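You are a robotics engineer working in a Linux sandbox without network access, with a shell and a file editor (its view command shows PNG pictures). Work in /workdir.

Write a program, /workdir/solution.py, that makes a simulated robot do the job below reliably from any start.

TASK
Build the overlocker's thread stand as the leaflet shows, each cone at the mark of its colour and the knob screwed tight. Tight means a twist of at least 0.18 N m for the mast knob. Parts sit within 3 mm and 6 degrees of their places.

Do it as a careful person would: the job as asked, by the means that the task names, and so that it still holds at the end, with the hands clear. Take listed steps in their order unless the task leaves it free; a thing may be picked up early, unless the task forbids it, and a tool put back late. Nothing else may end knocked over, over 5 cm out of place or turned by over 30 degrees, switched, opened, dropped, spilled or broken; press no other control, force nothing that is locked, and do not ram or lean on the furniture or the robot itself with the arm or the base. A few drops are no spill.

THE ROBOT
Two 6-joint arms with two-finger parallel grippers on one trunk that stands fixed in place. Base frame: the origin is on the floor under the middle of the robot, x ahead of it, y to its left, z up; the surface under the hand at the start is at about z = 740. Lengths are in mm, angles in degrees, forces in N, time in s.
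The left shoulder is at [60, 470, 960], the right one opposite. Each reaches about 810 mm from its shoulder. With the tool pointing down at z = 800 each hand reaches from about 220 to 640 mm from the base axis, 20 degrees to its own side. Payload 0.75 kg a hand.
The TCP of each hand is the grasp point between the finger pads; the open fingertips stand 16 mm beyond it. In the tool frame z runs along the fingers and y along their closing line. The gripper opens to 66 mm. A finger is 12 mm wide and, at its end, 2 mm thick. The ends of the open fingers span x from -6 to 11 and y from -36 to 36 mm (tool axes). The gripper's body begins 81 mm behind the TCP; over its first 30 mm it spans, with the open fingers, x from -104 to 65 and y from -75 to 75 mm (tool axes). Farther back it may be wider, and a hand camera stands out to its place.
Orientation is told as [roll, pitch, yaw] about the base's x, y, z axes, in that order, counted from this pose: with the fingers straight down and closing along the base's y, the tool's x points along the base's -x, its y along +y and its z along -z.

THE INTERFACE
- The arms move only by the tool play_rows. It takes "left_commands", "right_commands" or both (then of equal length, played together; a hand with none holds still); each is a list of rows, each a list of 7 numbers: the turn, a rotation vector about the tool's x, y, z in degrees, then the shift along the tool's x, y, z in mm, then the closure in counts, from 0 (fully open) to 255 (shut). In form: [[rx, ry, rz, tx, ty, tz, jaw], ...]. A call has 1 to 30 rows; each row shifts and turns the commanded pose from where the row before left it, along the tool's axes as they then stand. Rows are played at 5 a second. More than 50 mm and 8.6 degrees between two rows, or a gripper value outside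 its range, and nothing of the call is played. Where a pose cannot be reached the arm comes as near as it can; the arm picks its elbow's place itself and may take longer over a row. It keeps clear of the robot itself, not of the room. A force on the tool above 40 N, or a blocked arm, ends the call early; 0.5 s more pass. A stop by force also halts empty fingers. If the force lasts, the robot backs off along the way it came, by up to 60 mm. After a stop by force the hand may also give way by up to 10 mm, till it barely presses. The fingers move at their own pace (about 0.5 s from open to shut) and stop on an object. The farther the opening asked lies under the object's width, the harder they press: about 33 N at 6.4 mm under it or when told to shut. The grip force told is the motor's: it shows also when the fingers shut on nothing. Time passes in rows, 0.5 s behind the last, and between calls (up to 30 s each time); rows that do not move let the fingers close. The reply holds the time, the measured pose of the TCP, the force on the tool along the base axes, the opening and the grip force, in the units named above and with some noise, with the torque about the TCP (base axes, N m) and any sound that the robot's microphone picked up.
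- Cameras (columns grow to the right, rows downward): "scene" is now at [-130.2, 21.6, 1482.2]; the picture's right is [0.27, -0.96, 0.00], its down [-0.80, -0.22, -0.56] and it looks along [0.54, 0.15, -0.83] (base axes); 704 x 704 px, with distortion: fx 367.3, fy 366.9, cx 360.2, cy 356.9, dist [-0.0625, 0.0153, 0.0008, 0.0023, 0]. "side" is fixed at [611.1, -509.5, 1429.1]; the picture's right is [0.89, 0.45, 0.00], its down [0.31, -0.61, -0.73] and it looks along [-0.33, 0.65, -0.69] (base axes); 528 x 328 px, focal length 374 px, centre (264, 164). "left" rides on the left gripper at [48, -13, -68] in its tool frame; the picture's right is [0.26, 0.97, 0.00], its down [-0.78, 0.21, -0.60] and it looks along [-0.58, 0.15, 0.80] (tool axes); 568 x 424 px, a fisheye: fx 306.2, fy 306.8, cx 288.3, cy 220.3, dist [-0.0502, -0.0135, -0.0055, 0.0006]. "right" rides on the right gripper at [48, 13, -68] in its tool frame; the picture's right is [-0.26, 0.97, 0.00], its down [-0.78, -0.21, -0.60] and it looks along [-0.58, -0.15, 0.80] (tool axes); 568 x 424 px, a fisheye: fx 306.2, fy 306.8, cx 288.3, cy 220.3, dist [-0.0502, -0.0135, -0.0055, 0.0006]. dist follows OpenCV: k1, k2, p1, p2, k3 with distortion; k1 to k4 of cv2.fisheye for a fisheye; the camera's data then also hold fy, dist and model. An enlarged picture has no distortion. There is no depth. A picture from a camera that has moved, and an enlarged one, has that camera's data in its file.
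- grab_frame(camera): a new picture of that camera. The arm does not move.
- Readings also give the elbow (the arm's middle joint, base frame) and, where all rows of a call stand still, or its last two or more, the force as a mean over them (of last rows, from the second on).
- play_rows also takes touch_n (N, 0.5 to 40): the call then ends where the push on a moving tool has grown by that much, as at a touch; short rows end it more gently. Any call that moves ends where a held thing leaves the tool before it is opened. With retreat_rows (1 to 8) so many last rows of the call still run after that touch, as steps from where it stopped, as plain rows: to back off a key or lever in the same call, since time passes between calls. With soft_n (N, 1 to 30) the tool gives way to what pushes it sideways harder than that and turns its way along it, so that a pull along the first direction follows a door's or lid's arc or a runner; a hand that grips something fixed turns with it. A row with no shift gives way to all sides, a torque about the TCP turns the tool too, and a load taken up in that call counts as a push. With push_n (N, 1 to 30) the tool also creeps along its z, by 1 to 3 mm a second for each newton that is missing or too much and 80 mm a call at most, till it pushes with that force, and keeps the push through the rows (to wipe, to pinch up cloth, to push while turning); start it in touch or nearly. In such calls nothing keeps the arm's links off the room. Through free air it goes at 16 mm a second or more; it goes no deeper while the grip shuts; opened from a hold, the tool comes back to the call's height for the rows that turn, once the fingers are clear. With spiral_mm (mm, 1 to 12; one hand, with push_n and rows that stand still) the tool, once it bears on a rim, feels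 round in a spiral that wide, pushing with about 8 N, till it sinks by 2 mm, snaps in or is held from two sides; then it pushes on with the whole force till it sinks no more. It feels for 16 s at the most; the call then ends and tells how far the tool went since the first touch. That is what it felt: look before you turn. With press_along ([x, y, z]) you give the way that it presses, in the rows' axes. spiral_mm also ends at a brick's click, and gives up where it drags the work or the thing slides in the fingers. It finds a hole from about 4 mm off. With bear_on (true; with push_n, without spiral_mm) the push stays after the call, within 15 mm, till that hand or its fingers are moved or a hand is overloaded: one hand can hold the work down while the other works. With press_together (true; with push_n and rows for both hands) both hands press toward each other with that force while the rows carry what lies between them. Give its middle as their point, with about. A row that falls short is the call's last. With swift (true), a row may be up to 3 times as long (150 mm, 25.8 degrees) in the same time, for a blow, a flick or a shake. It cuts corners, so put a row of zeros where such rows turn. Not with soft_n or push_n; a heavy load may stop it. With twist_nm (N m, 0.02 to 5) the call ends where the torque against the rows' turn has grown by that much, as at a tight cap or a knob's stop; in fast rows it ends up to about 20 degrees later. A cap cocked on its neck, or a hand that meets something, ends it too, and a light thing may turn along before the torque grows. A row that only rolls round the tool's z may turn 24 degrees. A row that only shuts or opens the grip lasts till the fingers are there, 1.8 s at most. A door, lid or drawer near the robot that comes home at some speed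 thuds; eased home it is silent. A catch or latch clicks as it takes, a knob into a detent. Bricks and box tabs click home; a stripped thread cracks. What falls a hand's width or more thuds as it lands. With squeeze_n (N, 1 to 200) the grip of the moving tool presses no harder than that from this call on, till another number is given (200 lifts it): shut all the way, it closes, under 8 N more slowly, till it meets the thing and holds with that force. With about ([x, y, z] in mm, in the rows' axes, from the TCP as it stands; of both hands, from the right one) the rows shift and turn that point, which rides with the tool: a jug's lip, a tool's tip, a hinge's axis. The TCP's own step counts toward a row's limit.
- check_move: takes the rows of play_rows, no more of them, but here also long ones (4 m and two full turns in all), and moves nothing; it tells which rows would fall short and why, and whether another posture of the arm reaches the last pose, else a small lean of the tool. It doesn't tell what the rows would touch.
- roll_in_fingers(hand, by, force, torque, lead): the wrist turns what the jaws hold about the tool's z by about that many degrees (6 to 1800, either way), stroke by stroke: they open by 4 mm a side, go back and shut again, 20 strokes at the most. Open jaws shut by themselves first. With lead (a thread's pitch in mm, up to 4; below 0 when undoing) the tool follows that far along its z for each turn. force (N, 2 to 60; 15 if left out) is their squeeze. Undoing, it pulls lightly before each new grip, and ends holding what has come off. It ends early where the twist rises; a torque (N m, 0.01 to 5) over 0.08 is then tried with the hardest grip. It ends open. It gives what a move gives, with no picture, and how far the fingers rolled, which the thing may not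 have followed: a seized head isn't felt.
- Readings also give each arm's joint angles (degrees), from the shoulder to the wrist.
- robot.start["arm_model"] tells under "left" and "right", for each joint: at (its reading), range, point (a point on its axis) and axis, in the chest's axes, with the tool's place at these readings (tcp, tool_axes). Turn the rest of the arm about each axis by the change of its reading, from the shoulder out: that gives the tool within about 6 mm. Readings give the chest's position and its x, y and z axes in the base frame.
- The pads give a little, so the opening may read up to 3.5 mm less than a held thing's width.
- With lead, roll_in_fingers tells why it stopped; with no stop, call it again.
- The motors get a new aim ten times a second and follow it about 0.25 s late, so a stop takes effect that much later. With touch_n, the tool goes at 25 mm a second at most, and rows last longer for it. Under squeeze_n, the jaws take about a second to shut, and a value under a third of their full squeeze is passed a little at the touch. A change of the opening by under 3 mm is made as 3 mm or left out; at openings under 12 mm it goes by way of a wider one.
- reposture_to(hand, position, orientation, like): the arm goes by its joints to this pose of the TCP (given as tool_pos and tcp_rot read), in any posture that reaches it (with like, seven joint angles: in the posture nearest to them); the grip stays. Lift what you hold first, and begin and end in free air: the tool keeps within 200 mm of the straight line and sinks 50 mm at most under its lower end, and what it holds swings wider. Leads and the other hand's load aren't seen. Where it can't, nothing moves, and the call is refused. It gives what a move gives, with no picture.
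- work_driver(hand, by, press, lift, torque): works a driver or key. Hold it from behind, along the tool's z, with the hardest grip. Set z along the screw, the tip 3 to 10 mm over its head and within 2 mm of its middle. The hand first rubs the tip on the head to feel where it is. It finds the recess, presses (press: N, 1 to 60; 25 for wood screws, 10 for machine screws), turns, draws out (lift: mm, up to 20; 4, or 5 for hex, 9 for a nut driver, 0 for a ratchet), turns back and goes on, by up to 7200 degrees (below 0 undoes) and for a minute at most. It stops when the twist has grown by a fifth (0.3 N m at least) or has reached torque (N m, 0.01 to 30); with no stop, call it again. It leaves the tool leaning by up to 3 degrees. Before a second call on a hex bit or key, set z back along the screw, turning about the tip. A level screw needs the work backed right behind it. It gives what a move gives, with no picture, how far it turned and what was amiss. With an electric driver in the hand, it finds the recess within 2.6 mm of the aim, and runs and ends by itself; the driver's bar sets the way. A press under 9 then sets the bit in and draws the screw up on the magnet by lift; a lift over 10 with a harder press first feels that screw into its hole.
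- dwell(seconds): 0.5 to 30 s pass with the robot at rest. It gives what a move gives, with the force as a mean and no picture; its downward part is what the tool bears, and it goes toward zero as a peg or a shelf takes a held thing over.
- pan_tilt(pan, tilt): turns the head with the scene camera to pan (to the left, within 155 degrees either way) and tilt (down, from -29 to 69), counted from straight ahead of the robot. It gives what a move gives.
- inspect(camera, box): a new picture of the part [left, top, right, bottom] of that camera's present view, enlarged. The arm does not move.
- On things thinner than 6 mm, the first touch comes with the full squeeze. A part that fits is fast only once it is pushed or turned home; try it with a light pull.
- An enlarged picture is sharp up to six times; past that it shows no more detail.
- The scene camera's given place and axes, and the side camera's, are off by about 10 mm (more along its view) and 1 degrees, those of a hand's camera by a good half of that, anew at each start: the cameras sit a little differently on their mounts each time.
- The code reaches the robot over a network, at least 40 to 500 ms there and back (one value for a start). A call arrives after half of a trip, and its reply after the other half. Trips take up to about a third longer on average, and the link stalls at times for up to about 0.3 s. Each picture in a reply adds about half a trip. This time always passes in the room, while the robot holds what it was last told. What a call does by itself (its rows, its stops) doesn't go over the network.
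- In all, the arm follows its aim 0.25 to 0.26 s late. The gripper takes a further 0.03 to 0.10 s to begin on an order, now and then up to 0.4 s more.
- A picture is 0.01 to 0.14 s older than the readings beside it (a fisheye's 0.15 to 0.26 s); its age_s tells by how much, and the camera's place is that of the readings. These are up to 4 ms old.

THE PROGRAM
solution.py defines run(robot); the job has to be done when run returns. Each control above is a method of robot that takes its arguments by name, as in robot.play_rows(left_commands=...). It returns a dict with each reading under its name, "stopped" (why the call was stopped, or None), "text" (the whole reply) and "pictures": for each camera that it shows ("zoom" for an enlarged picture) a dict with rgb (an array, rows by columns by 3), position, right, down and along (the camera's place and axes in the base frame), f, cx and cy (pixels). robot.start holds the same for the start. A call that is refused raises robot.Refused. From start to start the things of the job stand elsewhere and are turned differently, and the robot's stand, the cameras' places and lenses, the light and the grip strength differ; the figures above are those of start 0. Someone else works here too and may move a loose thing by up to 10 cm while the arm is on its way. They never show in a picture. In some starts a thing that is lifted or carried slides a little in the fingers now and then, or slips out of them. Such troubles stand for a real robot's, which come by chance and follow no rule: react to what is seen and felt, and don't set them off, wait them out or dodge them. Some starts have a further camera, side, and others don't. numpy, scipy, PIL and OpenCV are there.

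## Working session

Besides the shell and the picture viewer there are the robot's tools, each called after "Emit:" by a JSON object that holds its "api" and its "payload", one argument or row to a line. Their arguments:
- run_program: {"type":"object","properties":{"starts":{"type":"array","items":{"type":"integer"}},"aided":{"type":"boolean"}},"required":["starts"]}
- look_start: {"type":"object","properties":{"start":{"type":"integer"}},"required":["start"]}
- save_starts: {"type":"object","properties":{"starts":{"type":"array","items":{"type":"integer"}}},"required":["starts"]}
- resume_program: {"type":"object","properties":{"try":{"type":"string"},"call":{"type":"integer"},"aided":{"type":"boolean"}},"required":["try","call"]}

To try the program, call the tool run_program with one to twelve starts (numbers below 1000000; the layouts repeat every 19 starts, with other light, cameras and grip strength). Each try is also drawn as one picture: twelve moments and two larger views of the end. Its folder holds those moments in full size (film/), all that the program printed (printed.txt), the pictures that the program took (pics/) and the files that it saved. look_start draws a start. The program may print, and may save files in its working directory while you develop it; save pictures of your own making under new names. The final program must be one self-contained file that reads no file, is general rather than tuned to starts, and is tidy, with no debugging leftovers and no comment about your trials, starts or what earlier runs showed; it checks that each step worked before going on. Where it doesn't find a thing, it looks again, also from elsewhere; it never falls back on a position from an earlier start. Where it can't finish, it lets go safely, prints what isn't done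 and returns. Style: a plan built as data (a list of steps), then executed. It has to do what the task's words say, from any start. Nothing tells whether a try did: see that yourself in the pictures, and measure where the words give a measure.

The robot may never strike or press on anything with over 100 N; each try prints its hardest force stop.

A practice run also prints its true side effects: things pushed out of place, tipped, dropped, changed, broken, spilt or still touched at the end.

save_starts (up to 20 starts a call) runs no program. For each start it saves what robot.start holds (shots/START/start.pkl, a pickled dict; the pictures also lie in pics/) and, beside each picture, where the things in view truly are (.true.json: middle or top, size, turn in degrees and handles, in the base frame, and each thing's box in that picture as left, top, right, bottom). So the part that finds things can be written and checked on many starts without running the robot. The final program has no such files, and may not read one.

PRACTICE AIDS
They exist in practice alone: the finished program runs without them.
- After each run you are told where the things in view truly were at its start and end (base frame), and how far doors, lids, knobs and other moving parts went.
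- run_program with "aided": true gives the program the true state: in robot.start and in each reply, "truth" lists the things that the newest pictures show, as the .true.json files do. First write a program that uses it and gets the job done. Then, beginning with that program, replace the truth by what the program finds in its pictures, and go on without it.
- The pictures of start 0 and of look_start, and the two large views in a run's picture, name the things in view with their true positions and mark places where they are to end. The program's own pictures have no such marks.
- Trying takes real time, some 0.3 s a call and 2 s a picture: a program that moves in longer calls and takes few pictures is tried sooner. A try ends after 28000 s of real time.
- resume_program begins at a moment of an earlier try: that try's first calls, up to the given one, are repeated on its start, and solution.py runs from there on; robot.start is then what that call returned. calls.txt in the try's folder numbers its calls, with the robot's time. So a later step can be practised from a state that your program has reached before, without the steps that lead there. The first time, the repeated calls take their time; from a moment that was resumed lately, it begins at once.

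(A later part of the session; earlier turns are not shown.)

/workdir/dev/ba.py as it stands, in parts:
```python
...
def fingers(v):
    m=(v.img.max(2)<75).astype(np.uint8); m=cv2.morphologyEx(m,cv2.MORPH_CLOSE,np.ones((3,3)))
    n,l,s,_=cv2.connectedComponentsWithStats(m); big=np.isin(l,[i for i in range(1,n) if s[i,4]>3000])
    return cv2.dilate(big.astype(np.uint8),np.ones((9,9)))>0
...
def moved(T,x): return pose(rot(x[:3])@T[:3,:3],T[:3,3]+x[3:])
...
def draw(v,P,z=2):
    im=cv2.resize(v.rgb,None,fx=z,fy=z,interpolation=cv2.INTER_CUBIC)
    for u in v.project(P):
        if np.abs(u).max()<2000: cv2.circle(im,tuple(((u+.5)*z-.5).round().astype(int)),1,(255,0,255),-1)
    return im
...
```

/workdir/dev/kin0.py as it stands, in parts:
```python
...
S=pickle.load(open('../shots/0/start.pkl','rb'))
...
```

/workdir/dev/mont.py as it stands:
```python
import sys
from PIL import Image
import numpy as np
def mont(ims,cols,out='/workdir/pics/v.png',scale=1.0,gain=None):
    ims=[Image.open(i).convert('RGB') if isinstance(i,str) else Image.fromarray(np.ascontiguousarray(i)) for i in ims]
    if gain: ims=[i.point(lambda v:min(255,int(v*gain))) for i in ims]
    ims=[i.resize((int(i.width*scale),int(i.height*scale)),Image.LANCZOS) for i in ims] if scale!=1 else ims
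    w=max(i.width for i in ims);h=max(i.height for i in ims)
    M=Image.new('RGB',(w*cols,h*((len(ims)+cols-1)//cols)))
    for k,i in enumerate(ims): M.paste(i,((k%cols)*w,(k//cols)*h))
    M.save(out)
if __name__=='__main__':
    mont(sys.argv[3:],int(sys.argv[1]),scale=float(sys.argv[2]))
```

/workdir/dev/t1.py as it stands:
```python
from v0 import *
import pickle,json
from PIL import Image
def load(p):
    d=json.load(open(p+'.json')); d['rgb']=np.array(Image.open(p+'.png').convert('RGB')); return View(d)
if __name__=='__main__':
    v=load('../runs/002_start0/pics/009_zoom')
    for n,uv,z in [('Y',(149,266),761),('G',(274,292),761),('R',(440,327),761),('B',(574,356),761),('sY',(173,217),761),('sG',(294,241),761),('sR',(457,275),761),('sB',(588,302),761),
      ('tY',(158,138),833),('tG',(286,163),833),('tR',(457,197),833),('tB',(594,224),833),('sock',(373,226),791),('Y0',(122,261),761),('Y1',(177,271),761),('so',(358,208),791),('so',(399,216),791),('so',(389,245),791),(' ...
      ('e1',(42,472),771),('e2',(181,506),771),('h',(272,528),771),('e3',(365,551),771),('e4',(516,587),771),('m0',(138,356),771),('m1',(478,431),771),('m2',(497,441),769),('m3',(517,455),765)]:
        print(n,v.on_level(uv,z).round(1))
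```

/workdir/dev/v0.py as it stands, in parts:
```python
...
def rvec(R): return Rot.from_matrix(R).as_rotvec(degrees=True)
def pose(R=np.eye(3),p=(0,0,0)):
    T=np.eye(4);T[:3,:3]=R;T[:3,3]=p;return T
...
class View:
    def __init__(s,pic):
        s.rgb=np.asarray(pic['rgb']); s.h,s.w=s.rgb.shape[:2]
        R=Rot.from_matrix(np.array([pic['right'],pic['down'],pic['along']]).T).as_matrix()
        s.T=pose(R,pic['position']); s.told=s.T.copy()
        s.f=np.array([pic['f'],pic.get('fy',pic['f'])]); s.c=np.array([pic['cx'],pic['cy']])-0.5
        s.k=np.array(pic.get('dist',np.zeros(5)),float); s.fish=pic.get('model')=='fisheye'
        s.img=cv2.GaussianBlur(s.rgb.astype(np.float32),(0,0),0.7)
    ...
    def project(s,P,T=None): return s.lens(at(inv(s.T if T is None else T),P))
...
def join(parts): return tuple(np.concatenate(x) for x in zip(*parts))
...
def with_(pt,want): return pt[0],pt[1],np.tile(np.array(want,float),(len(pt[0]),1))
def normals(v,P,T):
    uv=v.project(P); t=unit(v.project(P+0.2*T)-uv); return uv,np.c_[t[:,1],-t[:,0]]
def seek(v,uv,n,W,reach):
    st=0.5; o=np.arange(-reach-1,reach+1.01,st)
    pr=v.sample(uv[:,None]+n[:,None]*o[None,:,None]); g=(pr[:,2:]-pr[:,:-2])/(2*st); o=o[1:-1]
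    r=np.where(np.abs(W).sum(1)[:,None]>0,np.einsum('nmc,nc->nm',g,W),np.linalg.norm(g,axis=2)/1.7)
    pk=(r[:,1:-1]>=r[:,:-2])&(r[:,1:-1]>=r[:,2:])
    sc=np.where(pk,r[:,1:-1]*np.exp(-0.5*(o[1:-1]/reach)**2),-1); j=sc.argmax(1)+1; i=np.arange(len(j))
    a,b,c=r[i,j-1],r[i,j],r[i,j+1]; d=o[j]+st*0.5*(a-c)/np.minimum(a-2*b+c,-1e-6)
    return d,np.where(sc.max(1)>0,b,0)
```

View /workdir/pics/v.png

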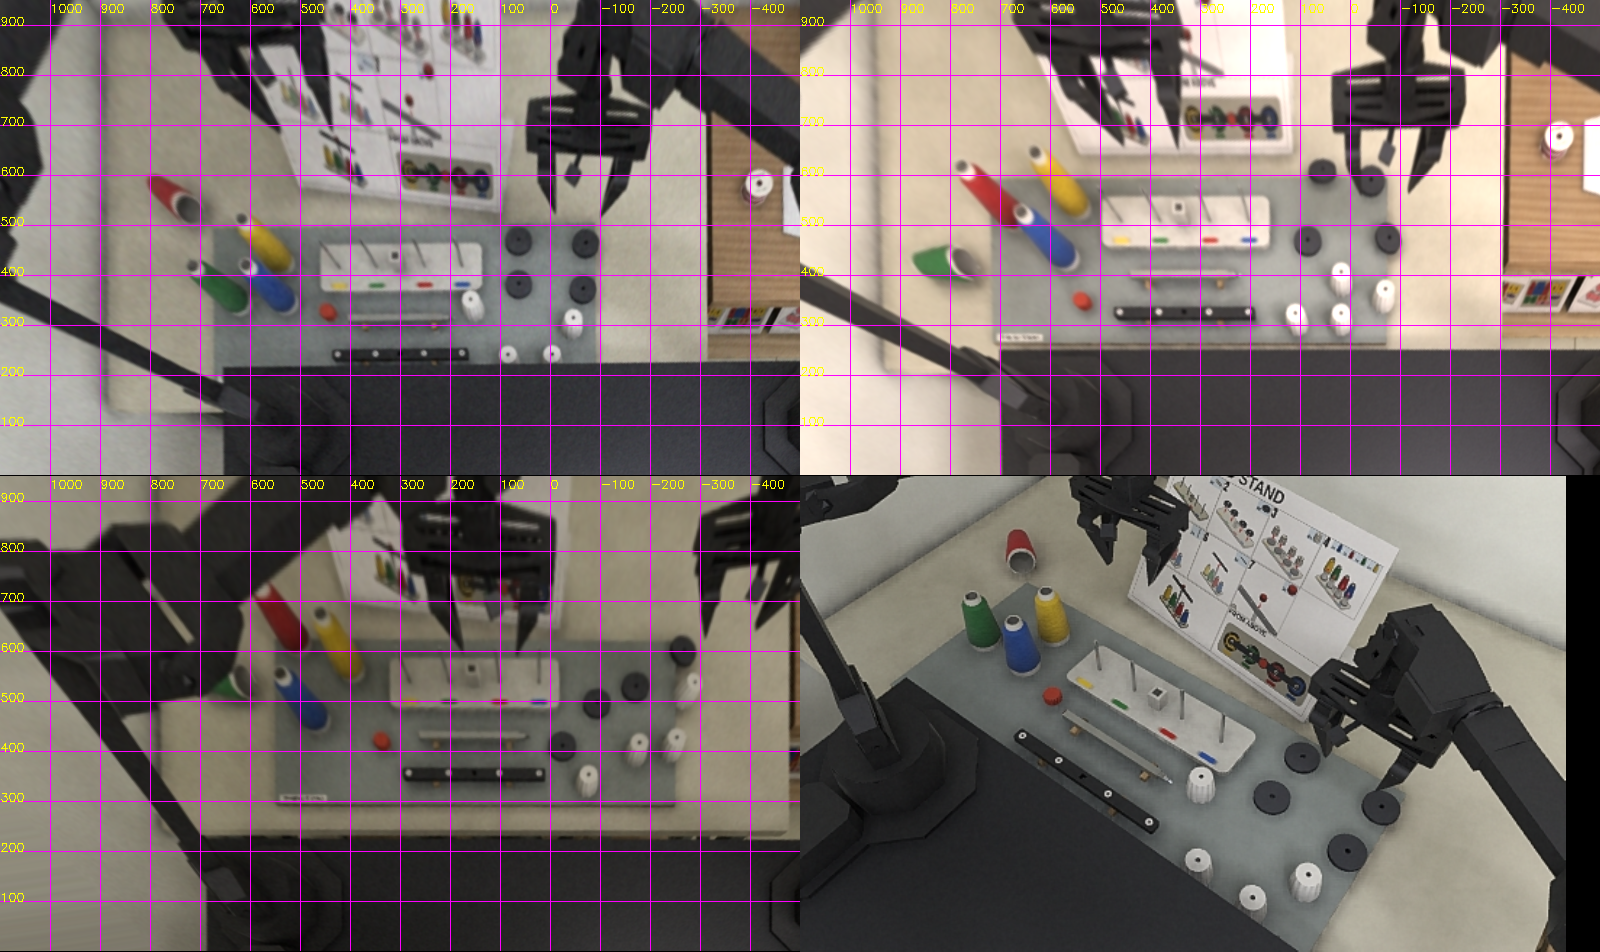

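```bash
cd /workdir/dev; cat > fing.py <<'EOF'
from ba import *
np.set_printoptions(linewidth=200,suppress=True,precision=2)
F=dict(ax=6,ay=0.,bx=-6,by=0,bz=16,b2x=-14,b2y=0,a2x=14,a2y=16)
def fmodel(g,w):
    o=[]
    for s in(1,-1):
        A=np.array([g['ax'],s*(w/2+g['ay']),16]);B=np.array([g['bx'],s*(w/2+g['by']),g['bz']])
        B2=np.array([g['b2x'],s*(w/2+g['b2y']),-24]);A2=np.array([g['a2x'],s*(w/2+g['a2y']),-14])
        for a,b,n,m in((A2,A,10,.12),(A,B,5,.25),(B,B2,10,.12)):
            o.append(with_(seg(a,b,n,m) if s>0 else seg(b,a,n,m),(-.33,-.33,-.33)))
    return join(o)
D=[]
for st in range(19):
    s=pickle.load(open(f'../shots/{st}/start.pkl','rb'))
    for h in('left','right'):
        if st in(9,6,10):
            log=pickle.load(open(f'../runs/004_start{st}/log.pkl','rb'))[1]; L=[(l[2],l[1]) for l in log if l[0]==h and l[3]=='jaw'][:3]
        else: L=[(s['pictures'][h],s)]
        V=[]
        for p,r in L:
            v=View(p); v.T=inv(pose(Rof(r[h+'_tcp_rot']),r[h+'_tool_pos']))@v.T; v.w_=r[h+'_gripper_width']; V.append(v)
        D.append(dict(V=V,T=V[0].T.copy(),T0=V[0].T.copy(),h=h,st=st))
def obs(d,re):
    o=[]
    for v in d['V']:
        v.T=d['T']; P,T,W=fmodel(F,v.w_); uv,n=normals(v,P,T); dd,s=seek(v,uv,n,W,re); o.append((uv+n*dd[:,None],n,np.minimum(s/10,1)*(s>3)))
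    return o
def res(d,o,g,x):
    T=moved(d['T'],x)
    return np.concatenate([((v.project(fmodel(g,v.w_)[0],T)-tg)*n).sum(1)*w for v,(tg,n,w) in zip(d['V'],o)]+[rvec(T[:3,:3]@d['T0'][:3,:3].T)*.5,(T-d['T0'])[:3,3]*.06])
K=list(F)
for re in(25,20,12,8,5,3,3,2):
    O=[obs(d,re) for d in D]
    def f(x):
        g=dict(zip(K,x)); return np.concatenate([res(d,o,g,x[len(K)+6*j:len(K)+6*j+6]) for j,(d,o) in enumerate(zip(D,O))]+[[(g['ax']+g['bx'])*0]])
    Ns=[len(res(d,o,F,np.zeros(6))) for d,o in zip(D,O)]; S=lil_matrix((sum(Ns)+1,len(K)+6*len(D))); S[:,:len(K)]=1; c=np.r_[0,np.cumsum(Ns)]
    for j in range(len(D)): S[c[j]:c[j+1],len(K)+6*j:len(K)+6*j+6]=1
    r=least_squares(f,np.r_[[F[k] for k in K],np.zeros(6*len(D))],jac_sparsity=S,loss='cauchy',f_scale=re/5,x_scale='jac',max_nfev=10); x=r.x
    F.update(zip(K,x))
    for j,d in enumerate(D): d['T']=moved(d['T'],x[len(K)+6*j:len(K)+6*j+6])
    print(re,{k:round(float(F[k]),2) for k in F},np.median(np.abs(r.fun)))
for h in('left','right'):
    E=np.array([np.r_[rvec(d['T'][:3,:3]@d['T0'][:3,:3].T),(d['T']-d['T0'])[:3,3]] for d in D if d['h']==h]); print(h,E.mean(0),E.std(0),E[0])
ims=[]
for d in (D[0],D[13]):
    v=d['V'][0]; v.T=d['T']; ims.append(draw(v,fmodel(F,v.w_)[0],2)[200:650,100:1000])
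mont(ims,1)
EOF
time python3 fing.py
```

```text
25 {'ax': 6.17, 'ay': 0.1, 'bx': -5.27, 'by': 0.43, 'bz': 15.27, 'b2x': -13.14, 'b2y': 0.71, 'a2x': 13.53, 'a2y': 14.6} 2.000685796594392
20 {'ax': 6.17, 'ay': 0.1, 'bx': -5.27, 'by': 0.43, 'bz': 15.27, 'b2x': -13.14, 'b2y': 0.71, 'a2x': 13.53, 'a2y': 14.6} 1.724419503061426
12 {'ax': 6.17, 'ay': 0.1, 'bx': -5.27, 'by': 0.43, 'bz': 15.27, 'b2x': -13.14, 'b2y': 0.71, 'a2x': 13.53, 'a2y': 14.6} 1.4249936080391883
8 {'ax': 6.17, 'ay': 0.1, 'bx': -5.27, 'by': 0.43, 'bz': 15.27, 'b2x': -13.14, 'b2y': 0.71, 'a2x': 13.53, 'a2y': 14.6} 1.1163408327319968
5 {'ax': 6.17, 'ay': 0.1, 'bx': -5.27, 'by': 0.43, 'bz': 15.27, 'b2x': -13.14, 'b2y': 0.71, 'a2x': 13.53, 'a2y': 14.6} 0.7601442934400036
3 {'ax': 6.17, 'ay': 0.1, 'bx': -5.27, 'by': 0.43, 'bz': 15.27, 'b2x': -13.14, 'b2y': 0.71, 'a2x': 13.53, 'a2y': 14.6} 0.3625903354476042
3 {'ax': 6.17, 'ay': 0.1, 'bx': -5.27, 'by': 0.43, 'bz': 15.27, 'b2x': -13.14, 'b2y': 0.71, 'a2x': 13.53, 'a2y': 14.6} 0.3625903354476042
2 {'ax': 6.17, 'ay': 0.1, 'bx': -5.27, 'by': 0.43, 'bz': 15.27, 'b2x': -13.14, 'b2y': 0.71, 'a2x': 13.53, 'a2y': 14.6} 0.05745680540924198
left [ -0.48   0.1   -0.12 -46.53   0.61   0.79] [  1.09   0.77   0.76 197.22   1.14   2.33] [-0.97 -0.06 -1.03  0.08  1.56 -1.16]
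right [  0.41  -1.37   0.03 -50.93 -12.01  -6.02] [  1.61   4.49   0.46 214.05  49.88  25.08] [-0.83  0.9  -0.73  1.07  1.36  4.01]
real	0m4.940s
user	0m4.577s
sys	0m0.408s
```

View /workdir/pics/v.png

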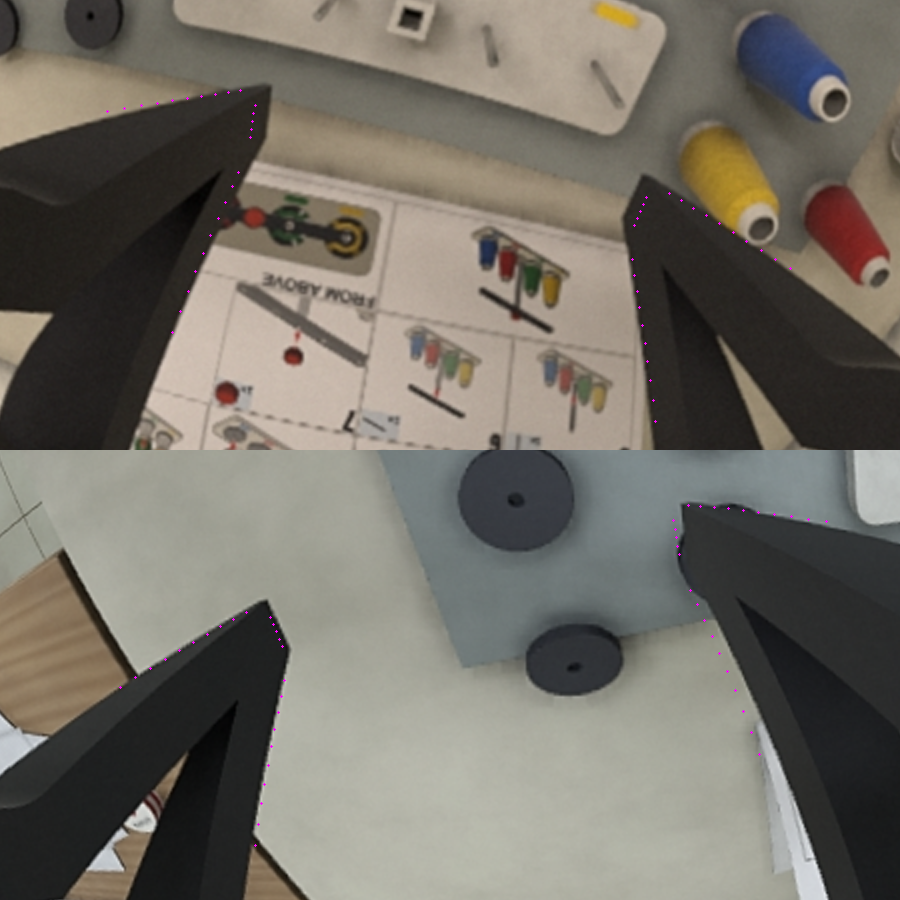

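```bash
cd /workdir/dev; cat > bagn.py <<'EOF'
import numpy as np
def ba_step(res,g,K,n,scale,npri=0,dim=6,damp=1e-4):
    """res(j,g,x)->residuals; last npri are priors (not robustified)"""
    k=len(K); H=np.eye(k+dim*n)*damp; b=np.zeros(k+dim*n); allr=[]
    for j in range(n):
        r=res(j,g,np.zeros(dim)); Jm=[(res(j,dict(g,**{a:g[a]+.01}),np.zeros(dim))-r)/.01 for a in K]+[(res(j,g,e*.01)-r)/.01 for e in np.eye(dim)]
        Jm=np.array(Jm).T; w=1/(1+(r/scale)**2)
        if npri: w[-npri:]=1
        ix=np.r_[:k,k+dim*j:k+dim*j+dim]; H[np.ix_(ix,ix)]+=Jm.T@(Jm*w[:,None]); b[ix]-=Jm.T@(w*r); allr.append(r[r!=0])
    x=np.linalg.solve(H,b)
    for a,d in zip(K,x): g[a]+=d
    return x[k:].reshape(n,dim),np.median(np.abs(np.concatenate(allr)))
EOF
python3 - <<'EOF'
s=open('fing.py').read()
a=s.index("for re in(25"); b=s.index("for h in('left','right'):\n    E=")
s=s[:a]+'''from bagn import *
for re in(25,20,12,8,5,3,3,2,2):
    O=[obs(d,re) for d in D]
    for it in range(2):
        X,m=ba_step(lambda j,g,x:res(D[j],O[j],g,x),F,K,len(D),re/4,6)
        for d,x in zip(D,X): d['T']=moved(d['T'],x)
print(re,{k:round(float(F[k]),2) for k in F},m)
'''+s[b:]
open('fing.py','w').write(s)
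EOF
python3 fing.py
```

```text
2 {'ax': 7.35, 'ay': 0.29, 'bx': -2.64, 'by': -0.1, 'bz': 15.02, 'b2x': -16.95, 'b2y': 3.98, 'a2x': 12.95, 'a2y': 14.79} 0.1156651710759999
left [-0.18  0.03 -0.35  0.49  0.47  0.49] [0.43 0.58 1.09 4.03 2.5  6.49] [-0.27  0.23 -0.38  2.73  2.52 -8.8 ]
right [ 0.17 -0.03  0.13 -0.49 -0.13 -1.  ] [0.44 0.4  0.31 4.41 4.05 5.53] [-0.12  0.34 -0.03  7.06  6.98 -8.88]
```

View /workdir/pics/v.png

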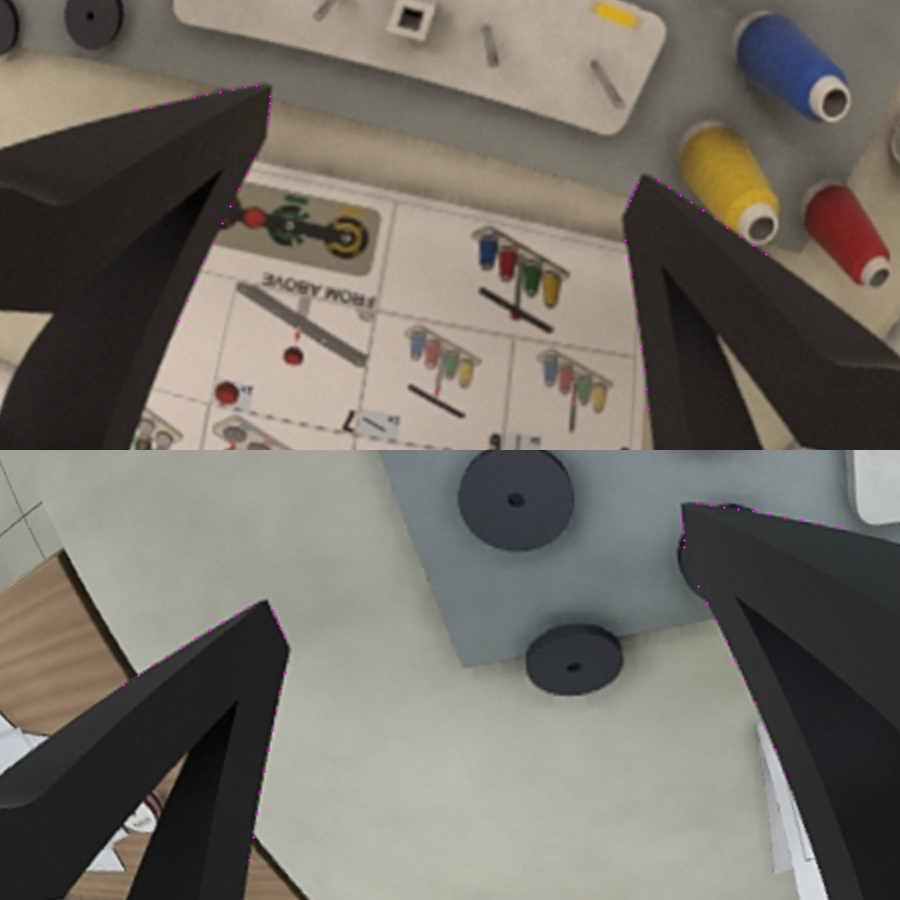

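```bash
mkdir -p /workdir/src; cd /workdir/src; cat > a_geom.py <<'EOF'
"""Builds the overlocker's thread stand: pads, inserts, cones, mast, guide bar, knob.

Lengths are in mm, angles in degrees, poses are 4 x 4 matrices. The arms and cameras are
first calibrated on the stand itself; every part is then measured by fitting its outline
to the edges in the pictures, on the table, in the hand and in its place.
"""
from dataclasses import dataclass, field
from itertools import product

import cv2
import numpy as np

X, Y, Z = np.eye(3)


# ---------------------------------------------------------------- geometry

def unit(v):
    v = np.asarray(v, float)
    return v / np.maximum(np.linalg.norm(v, axis=-1, keepdims=True), 1e-12)


def size(v):
    return float(np.linalg.norm(v))


def rot(v):
    """The rotation matrix of a rotation vector."""
    return cv2.Rodrigues(np.radians(np.asarray(v, float)))[0]


def rotvec(R):
    v = np.array([R[2, 1] - R[1, 2], R[0, 2] - R[2, 0], R[1, 0] - R[0, 1]]) / 2
    turn = np.arctan2(size(v), (R[0, 0] + R[1, 1] + R[2, 2] - 1) / 2)
    if turn > 3:
        return np.degrees(cv2.Rodrigues(np.ascontiguousarray(R))[0].ravel())
    return np.degrees(turn) * unit(v)


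def angle(a, b):
    return float(np.degrees(np.arccos(np.clip(unit(a) @ unit(b), -1, 1))))


def swing(a, b):
    """The least rotation that takes the direction a to b."""
    return rot(unit(np.cross(a, b) + 1e-9 * X) * angle(a, b))


def wrap(a, period=360):
    return (a + period / 2) % period - period / 2


def heading(v):
    return float(np.degrees(np.arctan2(v[1], v[0])))


def level(direction):
    """The level unit vector with this heading."""
    return rot(direction * Z)[:, 0]


def pose(R=np.eye(3), p=(0, 0, 0)):
    T = np.eye(4)
    T[:3, :3], T[:3, 3] = R, p
    return T


def shift(p):
    return pose(p=p)


def inv(T):
    return pose(T[:3, :3].T, -T[:3, :3].T @ T[:3, 3])


def at(T, points):
    return np.asarray(points, float) @ T[:3, :3].T + T[:3, 3]


def nudge(x):
    """The pose of six numbers: a rotation vector and a shift."""
    return pose(rot(x[:3]), x[3:])


def gap(A, B):
    """The six numbers that take the pose A to B, in A's axes."""
    D = inv(A) @ B
    return np.r_[rotvec(D[:3, :3]), D[:3, 3]]


def between(A, B, share):
    return A @ nudge(gap(A, B) * share)


def turned(T, R, centre):
    """The pose T turned by R about a point."""
    return pose(R, centre - R @ centre) @ T


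def jacobian(function, x, step=0.01):
    value = function(x)
    return value, np.array([function(x + step * e) - value for e in np.eye(len(x))]).T / step


EOF
cat > b_vision.py <<'EOF'
# ---------------------------------------------------------------- pictures

BRIGHT, DARK, ANY = np.full(3, 1 / 3), np.full(3, -1 / 3), np.zeros(3)


class View:
    """A picture with its lens, its camera's pose and what hides things in it."""

    def __init__(self, picture, T=None):
        self.rgb = cv2.GaussianBlur(np.asarray(picture["rgb"], np.float32), (0, 0), 0.7)
        self.height, self.width = self.rgb.shape[:2]
        axes = np.array([picture["right"], picture["down"], picture["along"]], float).T
        self.told = pose(rot(rotvec(axes)), picture["position"])
        self.T = self.told if T is None else T
        self.f = np.array([picture["f"], picture.get("fy", picture["f"])], float)
        self.centre = np.array([picture["cx"], picture["cy"]], float) - 0.5
        self.k = np.array(picture.get("dist", np.zeros(5)), float)
        self.fisheye = picture.get("model") == "fisheye"
        self.depth = np.full((self.height, self.width), np.inf, np.float32)
        if self.fisheye:
            v, u = np.mgrid[:self.height, :self.width]
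            self.depth[np.hypot(u - self.centre[0], v - self.centre[1]) > 0.96 * self.f[0]] = 0

    @property
    def eye(self):
        return self.T[:3, 3]

    def project(self, points):
        x, y, z = np.moveaxis(at(inv(self.T), points), -1, 0)
        k = self.k
        if self.fisheye:
            r = np.maximum(np.hypot(x, y), 1e-9)
            t = np.minimum(np.arctan2(r, z), 1.4)
            gain = t * np.polyval([*k[::-1], 1], t * t) / r
            u, v = x * gain, y * gain
        else:
            x, y = np.clip([x, y] / np.maximum(z, 1e-3), -4, 4)
            r2 = x * x + y * y
            gain = 1 + r2 * (k[0] + r2 * (k[1] + r2 * k[4]))
            u = x * gain + 2 * k[2] * x * y + k[3] * (r2 + 2 * x * x)
            v = y * gain + 2 * k[3] * x * y + k[2] * (r2 + 2 * y * y)
        return np.stack([u, v], -1) * self.f + self.centre

    def rays(self, pixels):
        flat = (np.asarray(pixels, float).reshape(-1, 1, 2) - self.centre) / self.f
        undistort = cv2.fisheye.undistortPoints if self.fisheye else cv2.undistortPoints
        flat = undistort(flat, np.eye(3), self.k)[:, 0]
        rays = unit(np.c_[flat, np.ones(len(flat))]) @ self.T[:3, :3].T
        return rays.reshape(np.shape(pixels)[:-1] + (3,))

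    def on_level(self, pixels, z):
        rays = self.rays(pixels)
        return self.eye + rays * (z - self.eye[2]) / rays[..., 2:]

    def sample(self, pixels, image=None):
        """The picture's values at a row or a grid of pixels."""
        grid = np.asarray(pixels, np.float32)
        values = cv2.remap(self.rgb if image is None else image, grid if grid.ndim == 3 else grid[None],
                           None, cv2.INTER_LINEAR, borderMode=cv2.BORDER_REPLICATE)
        return values if grid.ndim == 3 else values[0]

    def silhouette(self, points):
        mask = np.zeros(self.depth.shape, np.uint8)
        pixels = np.clip(self.project(points), -9000, 9000).round().astype(np.int32)
        return cv2.fillConvexPoly(mask, cv2.convexHull(pixels), 1)

    def cover(self, points, distance=None, margin=3):
        """Notes that the hull of these points hides what lies behind it."""
        mask = cv2.dilate(self.silhouette(points), np.ones((2 * margin + 1,) * 2)) > 0
        distance = size(points.mean(0) - self.eye) if distance is None else distance
        self.depth[mask] = np.minimum(self.depth[mask], distance)

    def shows(self, points, margin=3):
        pixels = self.project(points)
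        inner = np.clip(pixels, margin, [self.width - 1 - margin, self.height - 1 - margin])
        depth = self.depth[inner[..., 1].astype(int), inner[..., 0].astype(int)]
        return (pixels == inner).all(-1) & (np.linalg.norm(points - self.eye, axis=-1) < depth)

    def normals(self, points, tangents):
        """Where outline points lie in the picture, and the direction to their left there."""
        pixels = self.project(points)
        along = unit(self.project(points + 0.2 * tangents) - pixels)
        return pixels, np.stack([along[..., 1], -along[..., 0]], -1)

    def edges(self, pixels, normals, contrast, reach):
        """The offset and the strength of the best edge within reach along each normal."""
        step = max(0.5, reach / 16)
        offsets = np.arange(-reach - 2 * step, reach + 2.1 * step, step)
        profile = self.sample(pixels[:, None] + normals[:, None] * offsets[None, :, None])
        slope = (profile[:, 2:] - profile[:, :-2]) / (2 * step)
        response = np.where(contrast.any(1)[:, None], np.einsum("nmc,nc->nm", slope, contrast),
                            np.linalg.norm(slope, axis=2) / 1.7)
        before, here, after = response[:, :-2], response[:, 1:-1], response[:, 2:]
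        offsets = offsets[2:-2]
        merit = np.sqrt(np.maximum(here, 0)) * np.exp(-0.5 * (offsets / reach) ** 2)
        merit *= (here >= before) & (here >= after)
        best = np.arange(len(pixels)), merit.argmax(1)
        bend = np.minimum(before[best] - 2 * here[best] + after[best], -1e-6)
        exact = offsets[best[1]] + step * np.clip(0.5 * (before[best] - after[best]) / bend, -1, 1)
        return exact, here[best] * (merit[best] > 0)


# An outline is an array with a row for each point: its place, its tangent, and the weights
# of red, green and blue by which the picture is brighter to its left than to its right.

def outline(points, tangents, contrast):
    return np.c_[points, np.broadcast_to(tangents, points.shape), np.broadcast_to(contrast, points.shape)]


def line(a, b, count, contrast=ANY, margin=0.1):
    a, b = np.array(a, float), np.array(b, float)
    shares = np.linspace(margin, 1 - margin, count)[:, None]
    return outline(a + (b - a) * shares, unit(b - a), contrast)


def ring(count, start=0, sweep=360):
    a = np.radians(start + sweep * (np.arange(count) + 0.5) / count)
    return np.c_[np.cos(a), np.sin(a), np.zeros(count)]


def arc(centre, radius, count, contrast=ANY, start=0, sweep=360):
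    radial = ring(count, start, sweep)
    return outline(np.asarray(centre) + radius * radial, np.cross(Z, radial), contrast)


def rectangle(centre, half, counts, contrast=ANY, radius=0, corner_count=0):
    """A level rectangle with round corners; counts are the points along its x and y sides."""
    pieces = []
    for quarter, signs in enumerate([(1, 1), (-1, 1), (-1, -1), (1, -1)]):
        corner = centre + np.r_[np.multiply(signs, np.subtract(half, radius)), 0]
        side = quarter % 2
        start = corner + radius * level(90 * quarter + 90)
        end = start + 2 * (half[side] - radius) * level(90 * quarter + 180)
        pieces += [line(start, end, counts[side], contrast),
                   arc(corner, radius, corner_count, contrast, 90 * quarter, 90)]
    return np.vstack(pieces)


def flanks(eye, centre, lower, upper, count, contrast=ANY):
    """The two silhouette lines of an upright frustum between two (height, radius) pairs."""
    (z0, r0), (z1, r1) = lower, upper
    e = eye - centre
    cosine = (r0 + (r1 - r0) * (e[2] - z0) / (z1 - z0)) / max(size(e[:2]), 1e-6)
    if abs(cosine) >= 0.98:
        return np.zeros((0, 9))
    pieces = []
    for sign in (1, -1):
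        radial = level(heading(e) + sign * np.degrees(np.arccos(cosine)))
        ends = [centre + r0 * radial + z0 * Z, centre + r1 * radial + z1 * Z]
        pieces.append(line(*ends[::sign], count, contrast))
    return np.vstack(pieces)


@dataclass
class Fit:
    T: np.ndarray
    score: float = 0.0
    count: int = 0
    information: np.ndarray = None

    def good(self, score=0.55, count=20):
        return self.score >= score and self.count >= count


def fit(views, shape, T, spread, reaches, pivot=None, noise=0.5):
    """Moves a thing from the pose T until its outline lies on the edges in the views.

    shape gives the outline for an eye in the thing's own frame. spread is how far the pose
    may be off (three turns, three shifts) in the axes of pivot, by default the thing's own.
    """
    pivot = T if pivot is None else pivot
    local = inv(pivot) @ T
    prior = np.diag(1 / np.square(spread))
    x, information, score, count = np.zeros(6), np.zeros((6, 6)), 0.0, 0
    for reach in reaches:
        now, matches = pivot @ nudge(x) @ local, []
        for view in views:
            rows = shape(at(inv(now), view.eye))
            rows = rows[view.shows(at(now, rows[:, :3]))]
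            if len(rows):
                pixels, normals = view.normals(at(now, rows[:, :3]), rows[:, 3:6] @ now[:3, :3].T)
                offsets, strength = view.edges(pixels, normals, rows[:, 6:], reach)
                weight = np.clip((strength - 1) / 6, 0, 1)
                matches.append((view, rows[:, :3], pixels + normals * offsets[:, None], normals, weight))
        if not matches:
            return Fit(T)
        weight = np.concatenate([match[4] for match in matches])

        def misses(x):
            moved = pivot @ nudge(x) @ local
            return np.concatenate([((view.project(at(moved, points)) - pixels) * normals).sum(1)
                                   for view, points, pixels, normals, _ in matches])

        miss, J = jacobian(misses, x)
        scale = max(noise, reach / 4)
        for _ in range(4):
            trust = weight / (1 + (miss / scale) ** 2) / (2 * scale) ** 2
            information = J.T @ (J * trust[:, None])
            step = -np.linalg.solve(information + prior, J.T @ (trust * miss) + prior @ x)
            x, miss = x + step, miss + J @ step
        score, count = float(np.mean((np.abs(miss) < 2.5 * noise) & (weight > 0.1))), len(miss)
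    return Fit(pivot @ nudge(x) @ local, score, count, information)


def best_shift(view, shape, T, shifts, blur=1.5):
    """Of the pose T moved by each of the shifts, the one whose outline meets most edges."""
    rows = shape(at(inv(T), view.eye))
    rows = rows[view.shows(at(T, rows[:, :3]))]
    if not len(rows):
        return T
    points = at(T, rows[:, :3])
    normals = view.normals(points, rows[:, 3:6] @ T[:3, :3].T)[1]
    pixels, smooth = view.project(points + shifts[:, None]), cv2.GaussianBlur(view.rgb, (0, 0), blur)
    slope = view.sample(pixels + blur * normals, smooth) - view.sample(pixels - blur * normals, smooth)
    response = np.where(rows[:, 6:].any(1), (slope * rows[:, 6:]).sum(2), np.linalg.norm(slope, axis=2) / 1.7)
    return shift(shifts[np.tanh(response / 20).sum(1).argmax()]) @ T


def grid(*axes):
    return np.array(list(product(*axes)), float)


def span(reach, step):
    return np.arange(-reach, reach + step / 2, step)


EOF
cat > d_arm.py <<'EOF'
# ---------------------------------------------------------------- the arms

JOINTS = [0, 1, 3, 4, 5, 6]
OPEN, FINGERTIP = 66.0, 16.0
FRICTION = np.array([0.12, 1.0, 0.45, 0.25, 0.22, 0.22])


class Setback(Exception):
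    """Something went wrong that another attempt may put right."""


class Arm:
    """One arm: its kinematics, its calibration, and moves that allow for the joints' friction."""

    def __init__(self, robot, side):
        self.robot, self.side = robot, side
        start, model = robot.start, robot.start["arm_model"][side]
        points, axes = np.array(model["point"])[JOINTS], np.array(model["axis"])[JOINTS]
        self.limits = np.array(model["range"])[JOINTS]
        self.shoulder = points[1] + start["chest position"]
        self.sense = np.sign(axes[0, 2])
        self.upper, self.fore = size(points[2] - points[1]), size(points[4] - points[2])
        self.hand = size(model["tcp"] - points[4])
        self.crook = angle(points[2] - points[1], Z) - model["at"][1]
        self.offsets = np.zeros(6)
        self.read(start)
        self.told_mount = inv(self.fk(self.q)) @ View(start["pictures"][side]).told
        self.mount = self.told_mount
        self.aim = self.q.copy()
        self.ahead, self.behind = FRICTION.copy(), -FRICTION
        self.opening = OPEN
        self.load = None

    def read(self, reply):
        turns = reply[self.side + "_tcp_rot"]
        R = rot(turns[2] * Z) @ rot(turns[1] * Y) @ rot(turns[0] * X) @ rot(180 * Y)
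        rough = np.array(reply[self.side + "_joint angles"])[JOINTS]
        self.q = self.ik(pose(R, reply[self.side + "_tool_pos"]), rough, strict=False)
        self.width = reply[self.side + "_gripper_width"]
        self.grip = reply[self.side + "_finger_force"]
        self.force = np.array(reply[self.side + "_force"])
        self.reply = reply

    def skeleton(self, q):
        """The elbow, the wrist and the tool's pose at these joint angles."""
        waist = rot(self.sense * q[0] * Z)
        elbow = self.shoulder + self.upper * (waist @ rot((q[1] + self.crook) * Y))[:, 2]
        forearm = waist @ rot((q[1] + q[2]) * Y)
        wrist = elbow + self.fore * forearm[:, 2]
        R = forearm @ rot(self.sense * q[3] * Z) @ rot(q[4] * Y) @ rot(self.sense * q[5] * Z)
        return elbow, wrist, pose(R, wrist + self.hand * R[:, 2])

    def fk(self, q):
        return self.skeleton(q)[2]

    def ik(self, T, near=None, strict=True):
        """The joint angles for a pose, or None where it is not well within reach."""
        wrist = T[:3, 3] - self.hand * T[:3, 2] - self.shoulder
        cosine = (wrist @ wrist - self.upper ** 2 - self.fore ** 2) / (2 * self.upper * self.fore)
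        if strict and cosine > 0.9:
            return None
        bend = np.arccos(np.clip(cosine, -1, 1))
        rise = np.arctan2(self.fore * np.sin(bend), self.upper + self.fore * np.cos(bend))
        pitch = angle(wrist, Z) - np.degrees(rise)
        R = (rot(heading(wrist) * Z) @ rot((pitch + np.degrees(bend)) * Y)).T @ T[:3, :3]
        q = np.array([heading(wrist), pitch - self.crook, np.degrees(bend) + self.crook,
                      heading(R[:, 2]), angle(R[:, 2], Z), heading([-R[2, 0], R[2, 1]])])
        q[[0, 3, 5]] *= self.sense
        if near is not None:
            flipped = q * [1, 1, 1, 1, -1, 1] + [0, 0, 0, 180, 0, 180]
            q = min((near + wrap(option - near) for option in (q, flipped)), key=lambda o: size(o - near))
        margin = np.array([5, 4, 4, 12, 6, 8])
        within = (q > self.limits[:, 0] + margin).all() and (q < self.limits[:, 1] - margin).all()
        return q if not strict or (within and abs(q[4]) > 14) else None

    @property
    def joints(self):
        """The true joint angles."""
        return self.q + self.offsets

    @property
    def T(self):
        """The tool's true pose."""
        return self.fk(self.joints)

    def play(self, aims, opening=None, **options):
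        """Plays one row towards each aim, given in joint angles as the motors read them."""
        self.opening = self.opening if opening is None else opening
        jaw = int(round(255 * (1 - np.clip(self.opening / OPEN, 0, 1))))
        last, rows = self.aim, []
        for aim in aims:
            step = gap(self.fk(last), self.fk(aim))
            pieces = int(max(size(step[:3]) / 8.2, size(step[3:]) / 48)) + 1
            poses = [self.fk(q) for q in np.linspace(last, aim, pieces + 1)]
            rows += [[*map(float, gap(a, b)), jaw] for a, b in zip(poses, poses[1:])]
            last = aim
        self.aim = np.array(last)
        for first in range(0, len(rows), 30):
            self.read(self.robot.play_rows(**{self.side + "_commands": rows[first:first + 30]}, **options))
            if self.reply["stopped"]:
                self.forget_aim()
                return self.reply["stopped"]
        return None

    def forget_aim(self):
        self.aim = self.q.copy()
        self.ahead, self.behind = FRICTION.copy(), -FRICTION

    def lead(self, motion):
        """How far the aim has to run ahead of each joint for it to make this motion."""
        middle, half = (self.ahead + self.behind) / 2, (self.ahead - self.behind) / 2
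        return middle + half * np.clip(motion / 0.08, -1, 1)

    def follow(self, path, opening=None, learn=True, **options):
        """Runs through true joint angles, a row for each."""
        path = np.array(path) - self.offsets
        motions = np.diff(np.vstack([self.q, path]), axis=0)
        aims = [q + self.lead(motion) for q, motion in zip(path, motions)]
        stopped = self.play(aims + aims[-1:], opening, **options)
        if learn and not stopped:
            self.learn_friction(motions[-1], path[-1] - self.q)
        return stopped

    def learn_friction(self, motion, short):
        forward, backward = motion > 0.08, motion < -0.08
        self.ahead = self.ahead + 0.6 * short * forward
        self.behind = self.behind + 0.6 * short * backward
        band = np.clip(self.ahead - self.behind, 1.2 * FRICTION, 3 * FRICTION)
        self.behind = np.where(forward, self.ahead - band, self.behind)
        self.ahead = self.behind + band

    def rest(self, opening=None, rows=1, **options):
        """Takes the strain off the joints, so that they do not creep, and sets the fingers."""
        return self.play([self.q + self.lead(np.zeros(6))] * rows, opening, **options)

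    def straight(self, goal, step=30.0, start=None):
        """Joint angles along the straight way to a pose, or None where it leaves the reach."""
        path = [self.joints if start is None else start]
        T = self.fk(path[0])
        way = gap(T, goal)
        count = int(max(size(way[3:]) / step, size(way[:3]) / min(6.0, step / 2))) + 1
        for k in range(1, count + 1):
            q = self.ik(between(T, goal, k / count), path[-1], strict=k == count)
            if q is None or np.abs(q - path[-1]).max() > 30:
                return None
            path.append(q)
        return path[1:]

    def sweep(self, start, end, step=42.0):
        """Joint angles along the straight way between two postures, eased at both ends."""
        poses = [self.fk(q) for q in np.linspace(start, end, 9)]
        ways = np.array([gap(a, b) for a, b in zip(poses, poses[1:])])
        rows = 8 * max(np.linalg.norm(ways[:, 3:], axis=1).max() / step,
                       np.linalg.norm(ways[:, :3], axis=1).max() / 7.2, np.abs(end - start).max() / 100)
        speeds = np.r_[0.5, np.ones(int(rows)), 0.5]
        return [start + (end - start) * share for share in np.cumsum(speeds) / speeds.sum()]

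    def slide(self, goal, step=30.0, opening=None, **options):
        """Moves the tool straight to a pose."""
        path = self.straight(goal, step)
        if path is None:
            raise Setback(f"the {self.side} arm cannot reach its goal")
        return self.follow(path, opening, **options)

    def settle(self, goal, tolerance=0.6, tries=5, point=(0, 0, 0)):
        """Corrects the tool's pose until a point that rides with it is where the goal has it."""
        for attempt in range(tries + 1):
            miss = size(at(goal, point) - at(self.T, point))
            if miss < tolerance and size(gap(self.T, goal)[:3]) < 1.5 * tolerance or attempt == tries:
                return miss
            self.slide(goal)


EOF
cd ../dev; cat > build.py <<'EOF'
import sys,glob,os
src=''.join(open(f).read() for f in sorted(glob.glob('/workdir/src/*.py')))
open('/workdir/dev/lib.py','w').write(src)
extra=''.join('\n\n'+open('/workdir/dev/'+f).read() for f in sys.argv[1:])
open('/workdir/solution.py','w').write(src.rstrip()+'\n'+extra)
EOF
cat > t4.py <<'EOF'
from lib import *
import pickle,types
np.set_printoptions(linewidth=200,suppress=True,precision=2)
for st in range(0,19,4):
  s=pickle.load(open(f'../shots/{st}/start.pkl','rb'))
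  for h in('left','right'):
    a=Arm(types.SimpleNamespace(start=s),h); print(a.upper,a.fore,a.hand,a.crook,a.q-np.array(s[h+'_joint angles'])[JOINTS],a.T[:3,3]-s[h+'_tool_pos'],a.ik(a.T)-a.q)
EOF
python3 build.py; python3 t4.py
```

```text
305.8084531205768 300.0019499936625 199.71084096763502 11.234054171322239 [ 0.    0.05 -0.07 -0.   -0.    0.01] [0. 0. 0.] [ 0. -0.  0. -0. -0. -0.]
305.78466279393416 300.02434901187604 199.7111414017756 11.225348676597156 [-0.   -0.04  0.09  0.01 -0.07  0.1 ] [-0.  0. -0.] [ 0.  0.  0. -0. -0.  0.]
305.8235111955914 300.0038833081999 199.72128078900357 11.230942273266713 [ 0.08 -0.04  0.03 -0.01  0.01  0.07] [-0.  0.  0.] [ 0.  0. -0. -0.  0.  0.]
305.8740917436454 300.04329687563427 199.7094389356697 11.227013478494623 [ 0.08 -0.09  0.12 -0.04 -0.03  0.09] [0. 0. 0.] [ 0.  0. -0. -0.  0.  0.]
305.8056081892547 300.0530119828828 199.71852693228035 11.218458587177228 [ 0.04  0.02 -0.05 -0.07 -0.05  0.04] [-0.  0.  0.] [ 0. -0.  0.  0.  0.  0.]
305.8889504378999 300.02433234656155 199.81914322706922 11.221540766658107 [-0.   -0.03  0.   -0.01 -0.    0.  ] [-0. -0. -0.] [-0. -0.  0. -0.  0.  0.]
305.86385860379124 299.9867330399796 199.81203667447065 11.237079885732193 [ 0.03 -0.05  0.   -0.01 -0.01  0.13] [-0.  0.  0.] [-0. -0.  0. -0.  0.  0.]
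305.85300390874045 299.9948832896988 199.71301910491462 11.225390644635986 [ 0.04  0.03  0.02  0.01 -0.01  0.03] [ 0. -0.  0.] [-0.  0.  0.  0.  0.  0.]
305.8231678601214 299.98044936295435 199.81533975148153 11.223442627866874 [ 0.09 -0.04  0.11 -0.01 -0.13 -0.01] [-0. -0.  0.] [ 0. -0.  0.  0. -0. -0.]
305.8818399316965 299.95069594851753 199.7132694639993 11.225531720353441 [ 0.03 -0.    0.09 -0.05 -0.05  0.11] [ 0. -0.  0.] [ 0. -0.  0. -0.  0.  0.]
```

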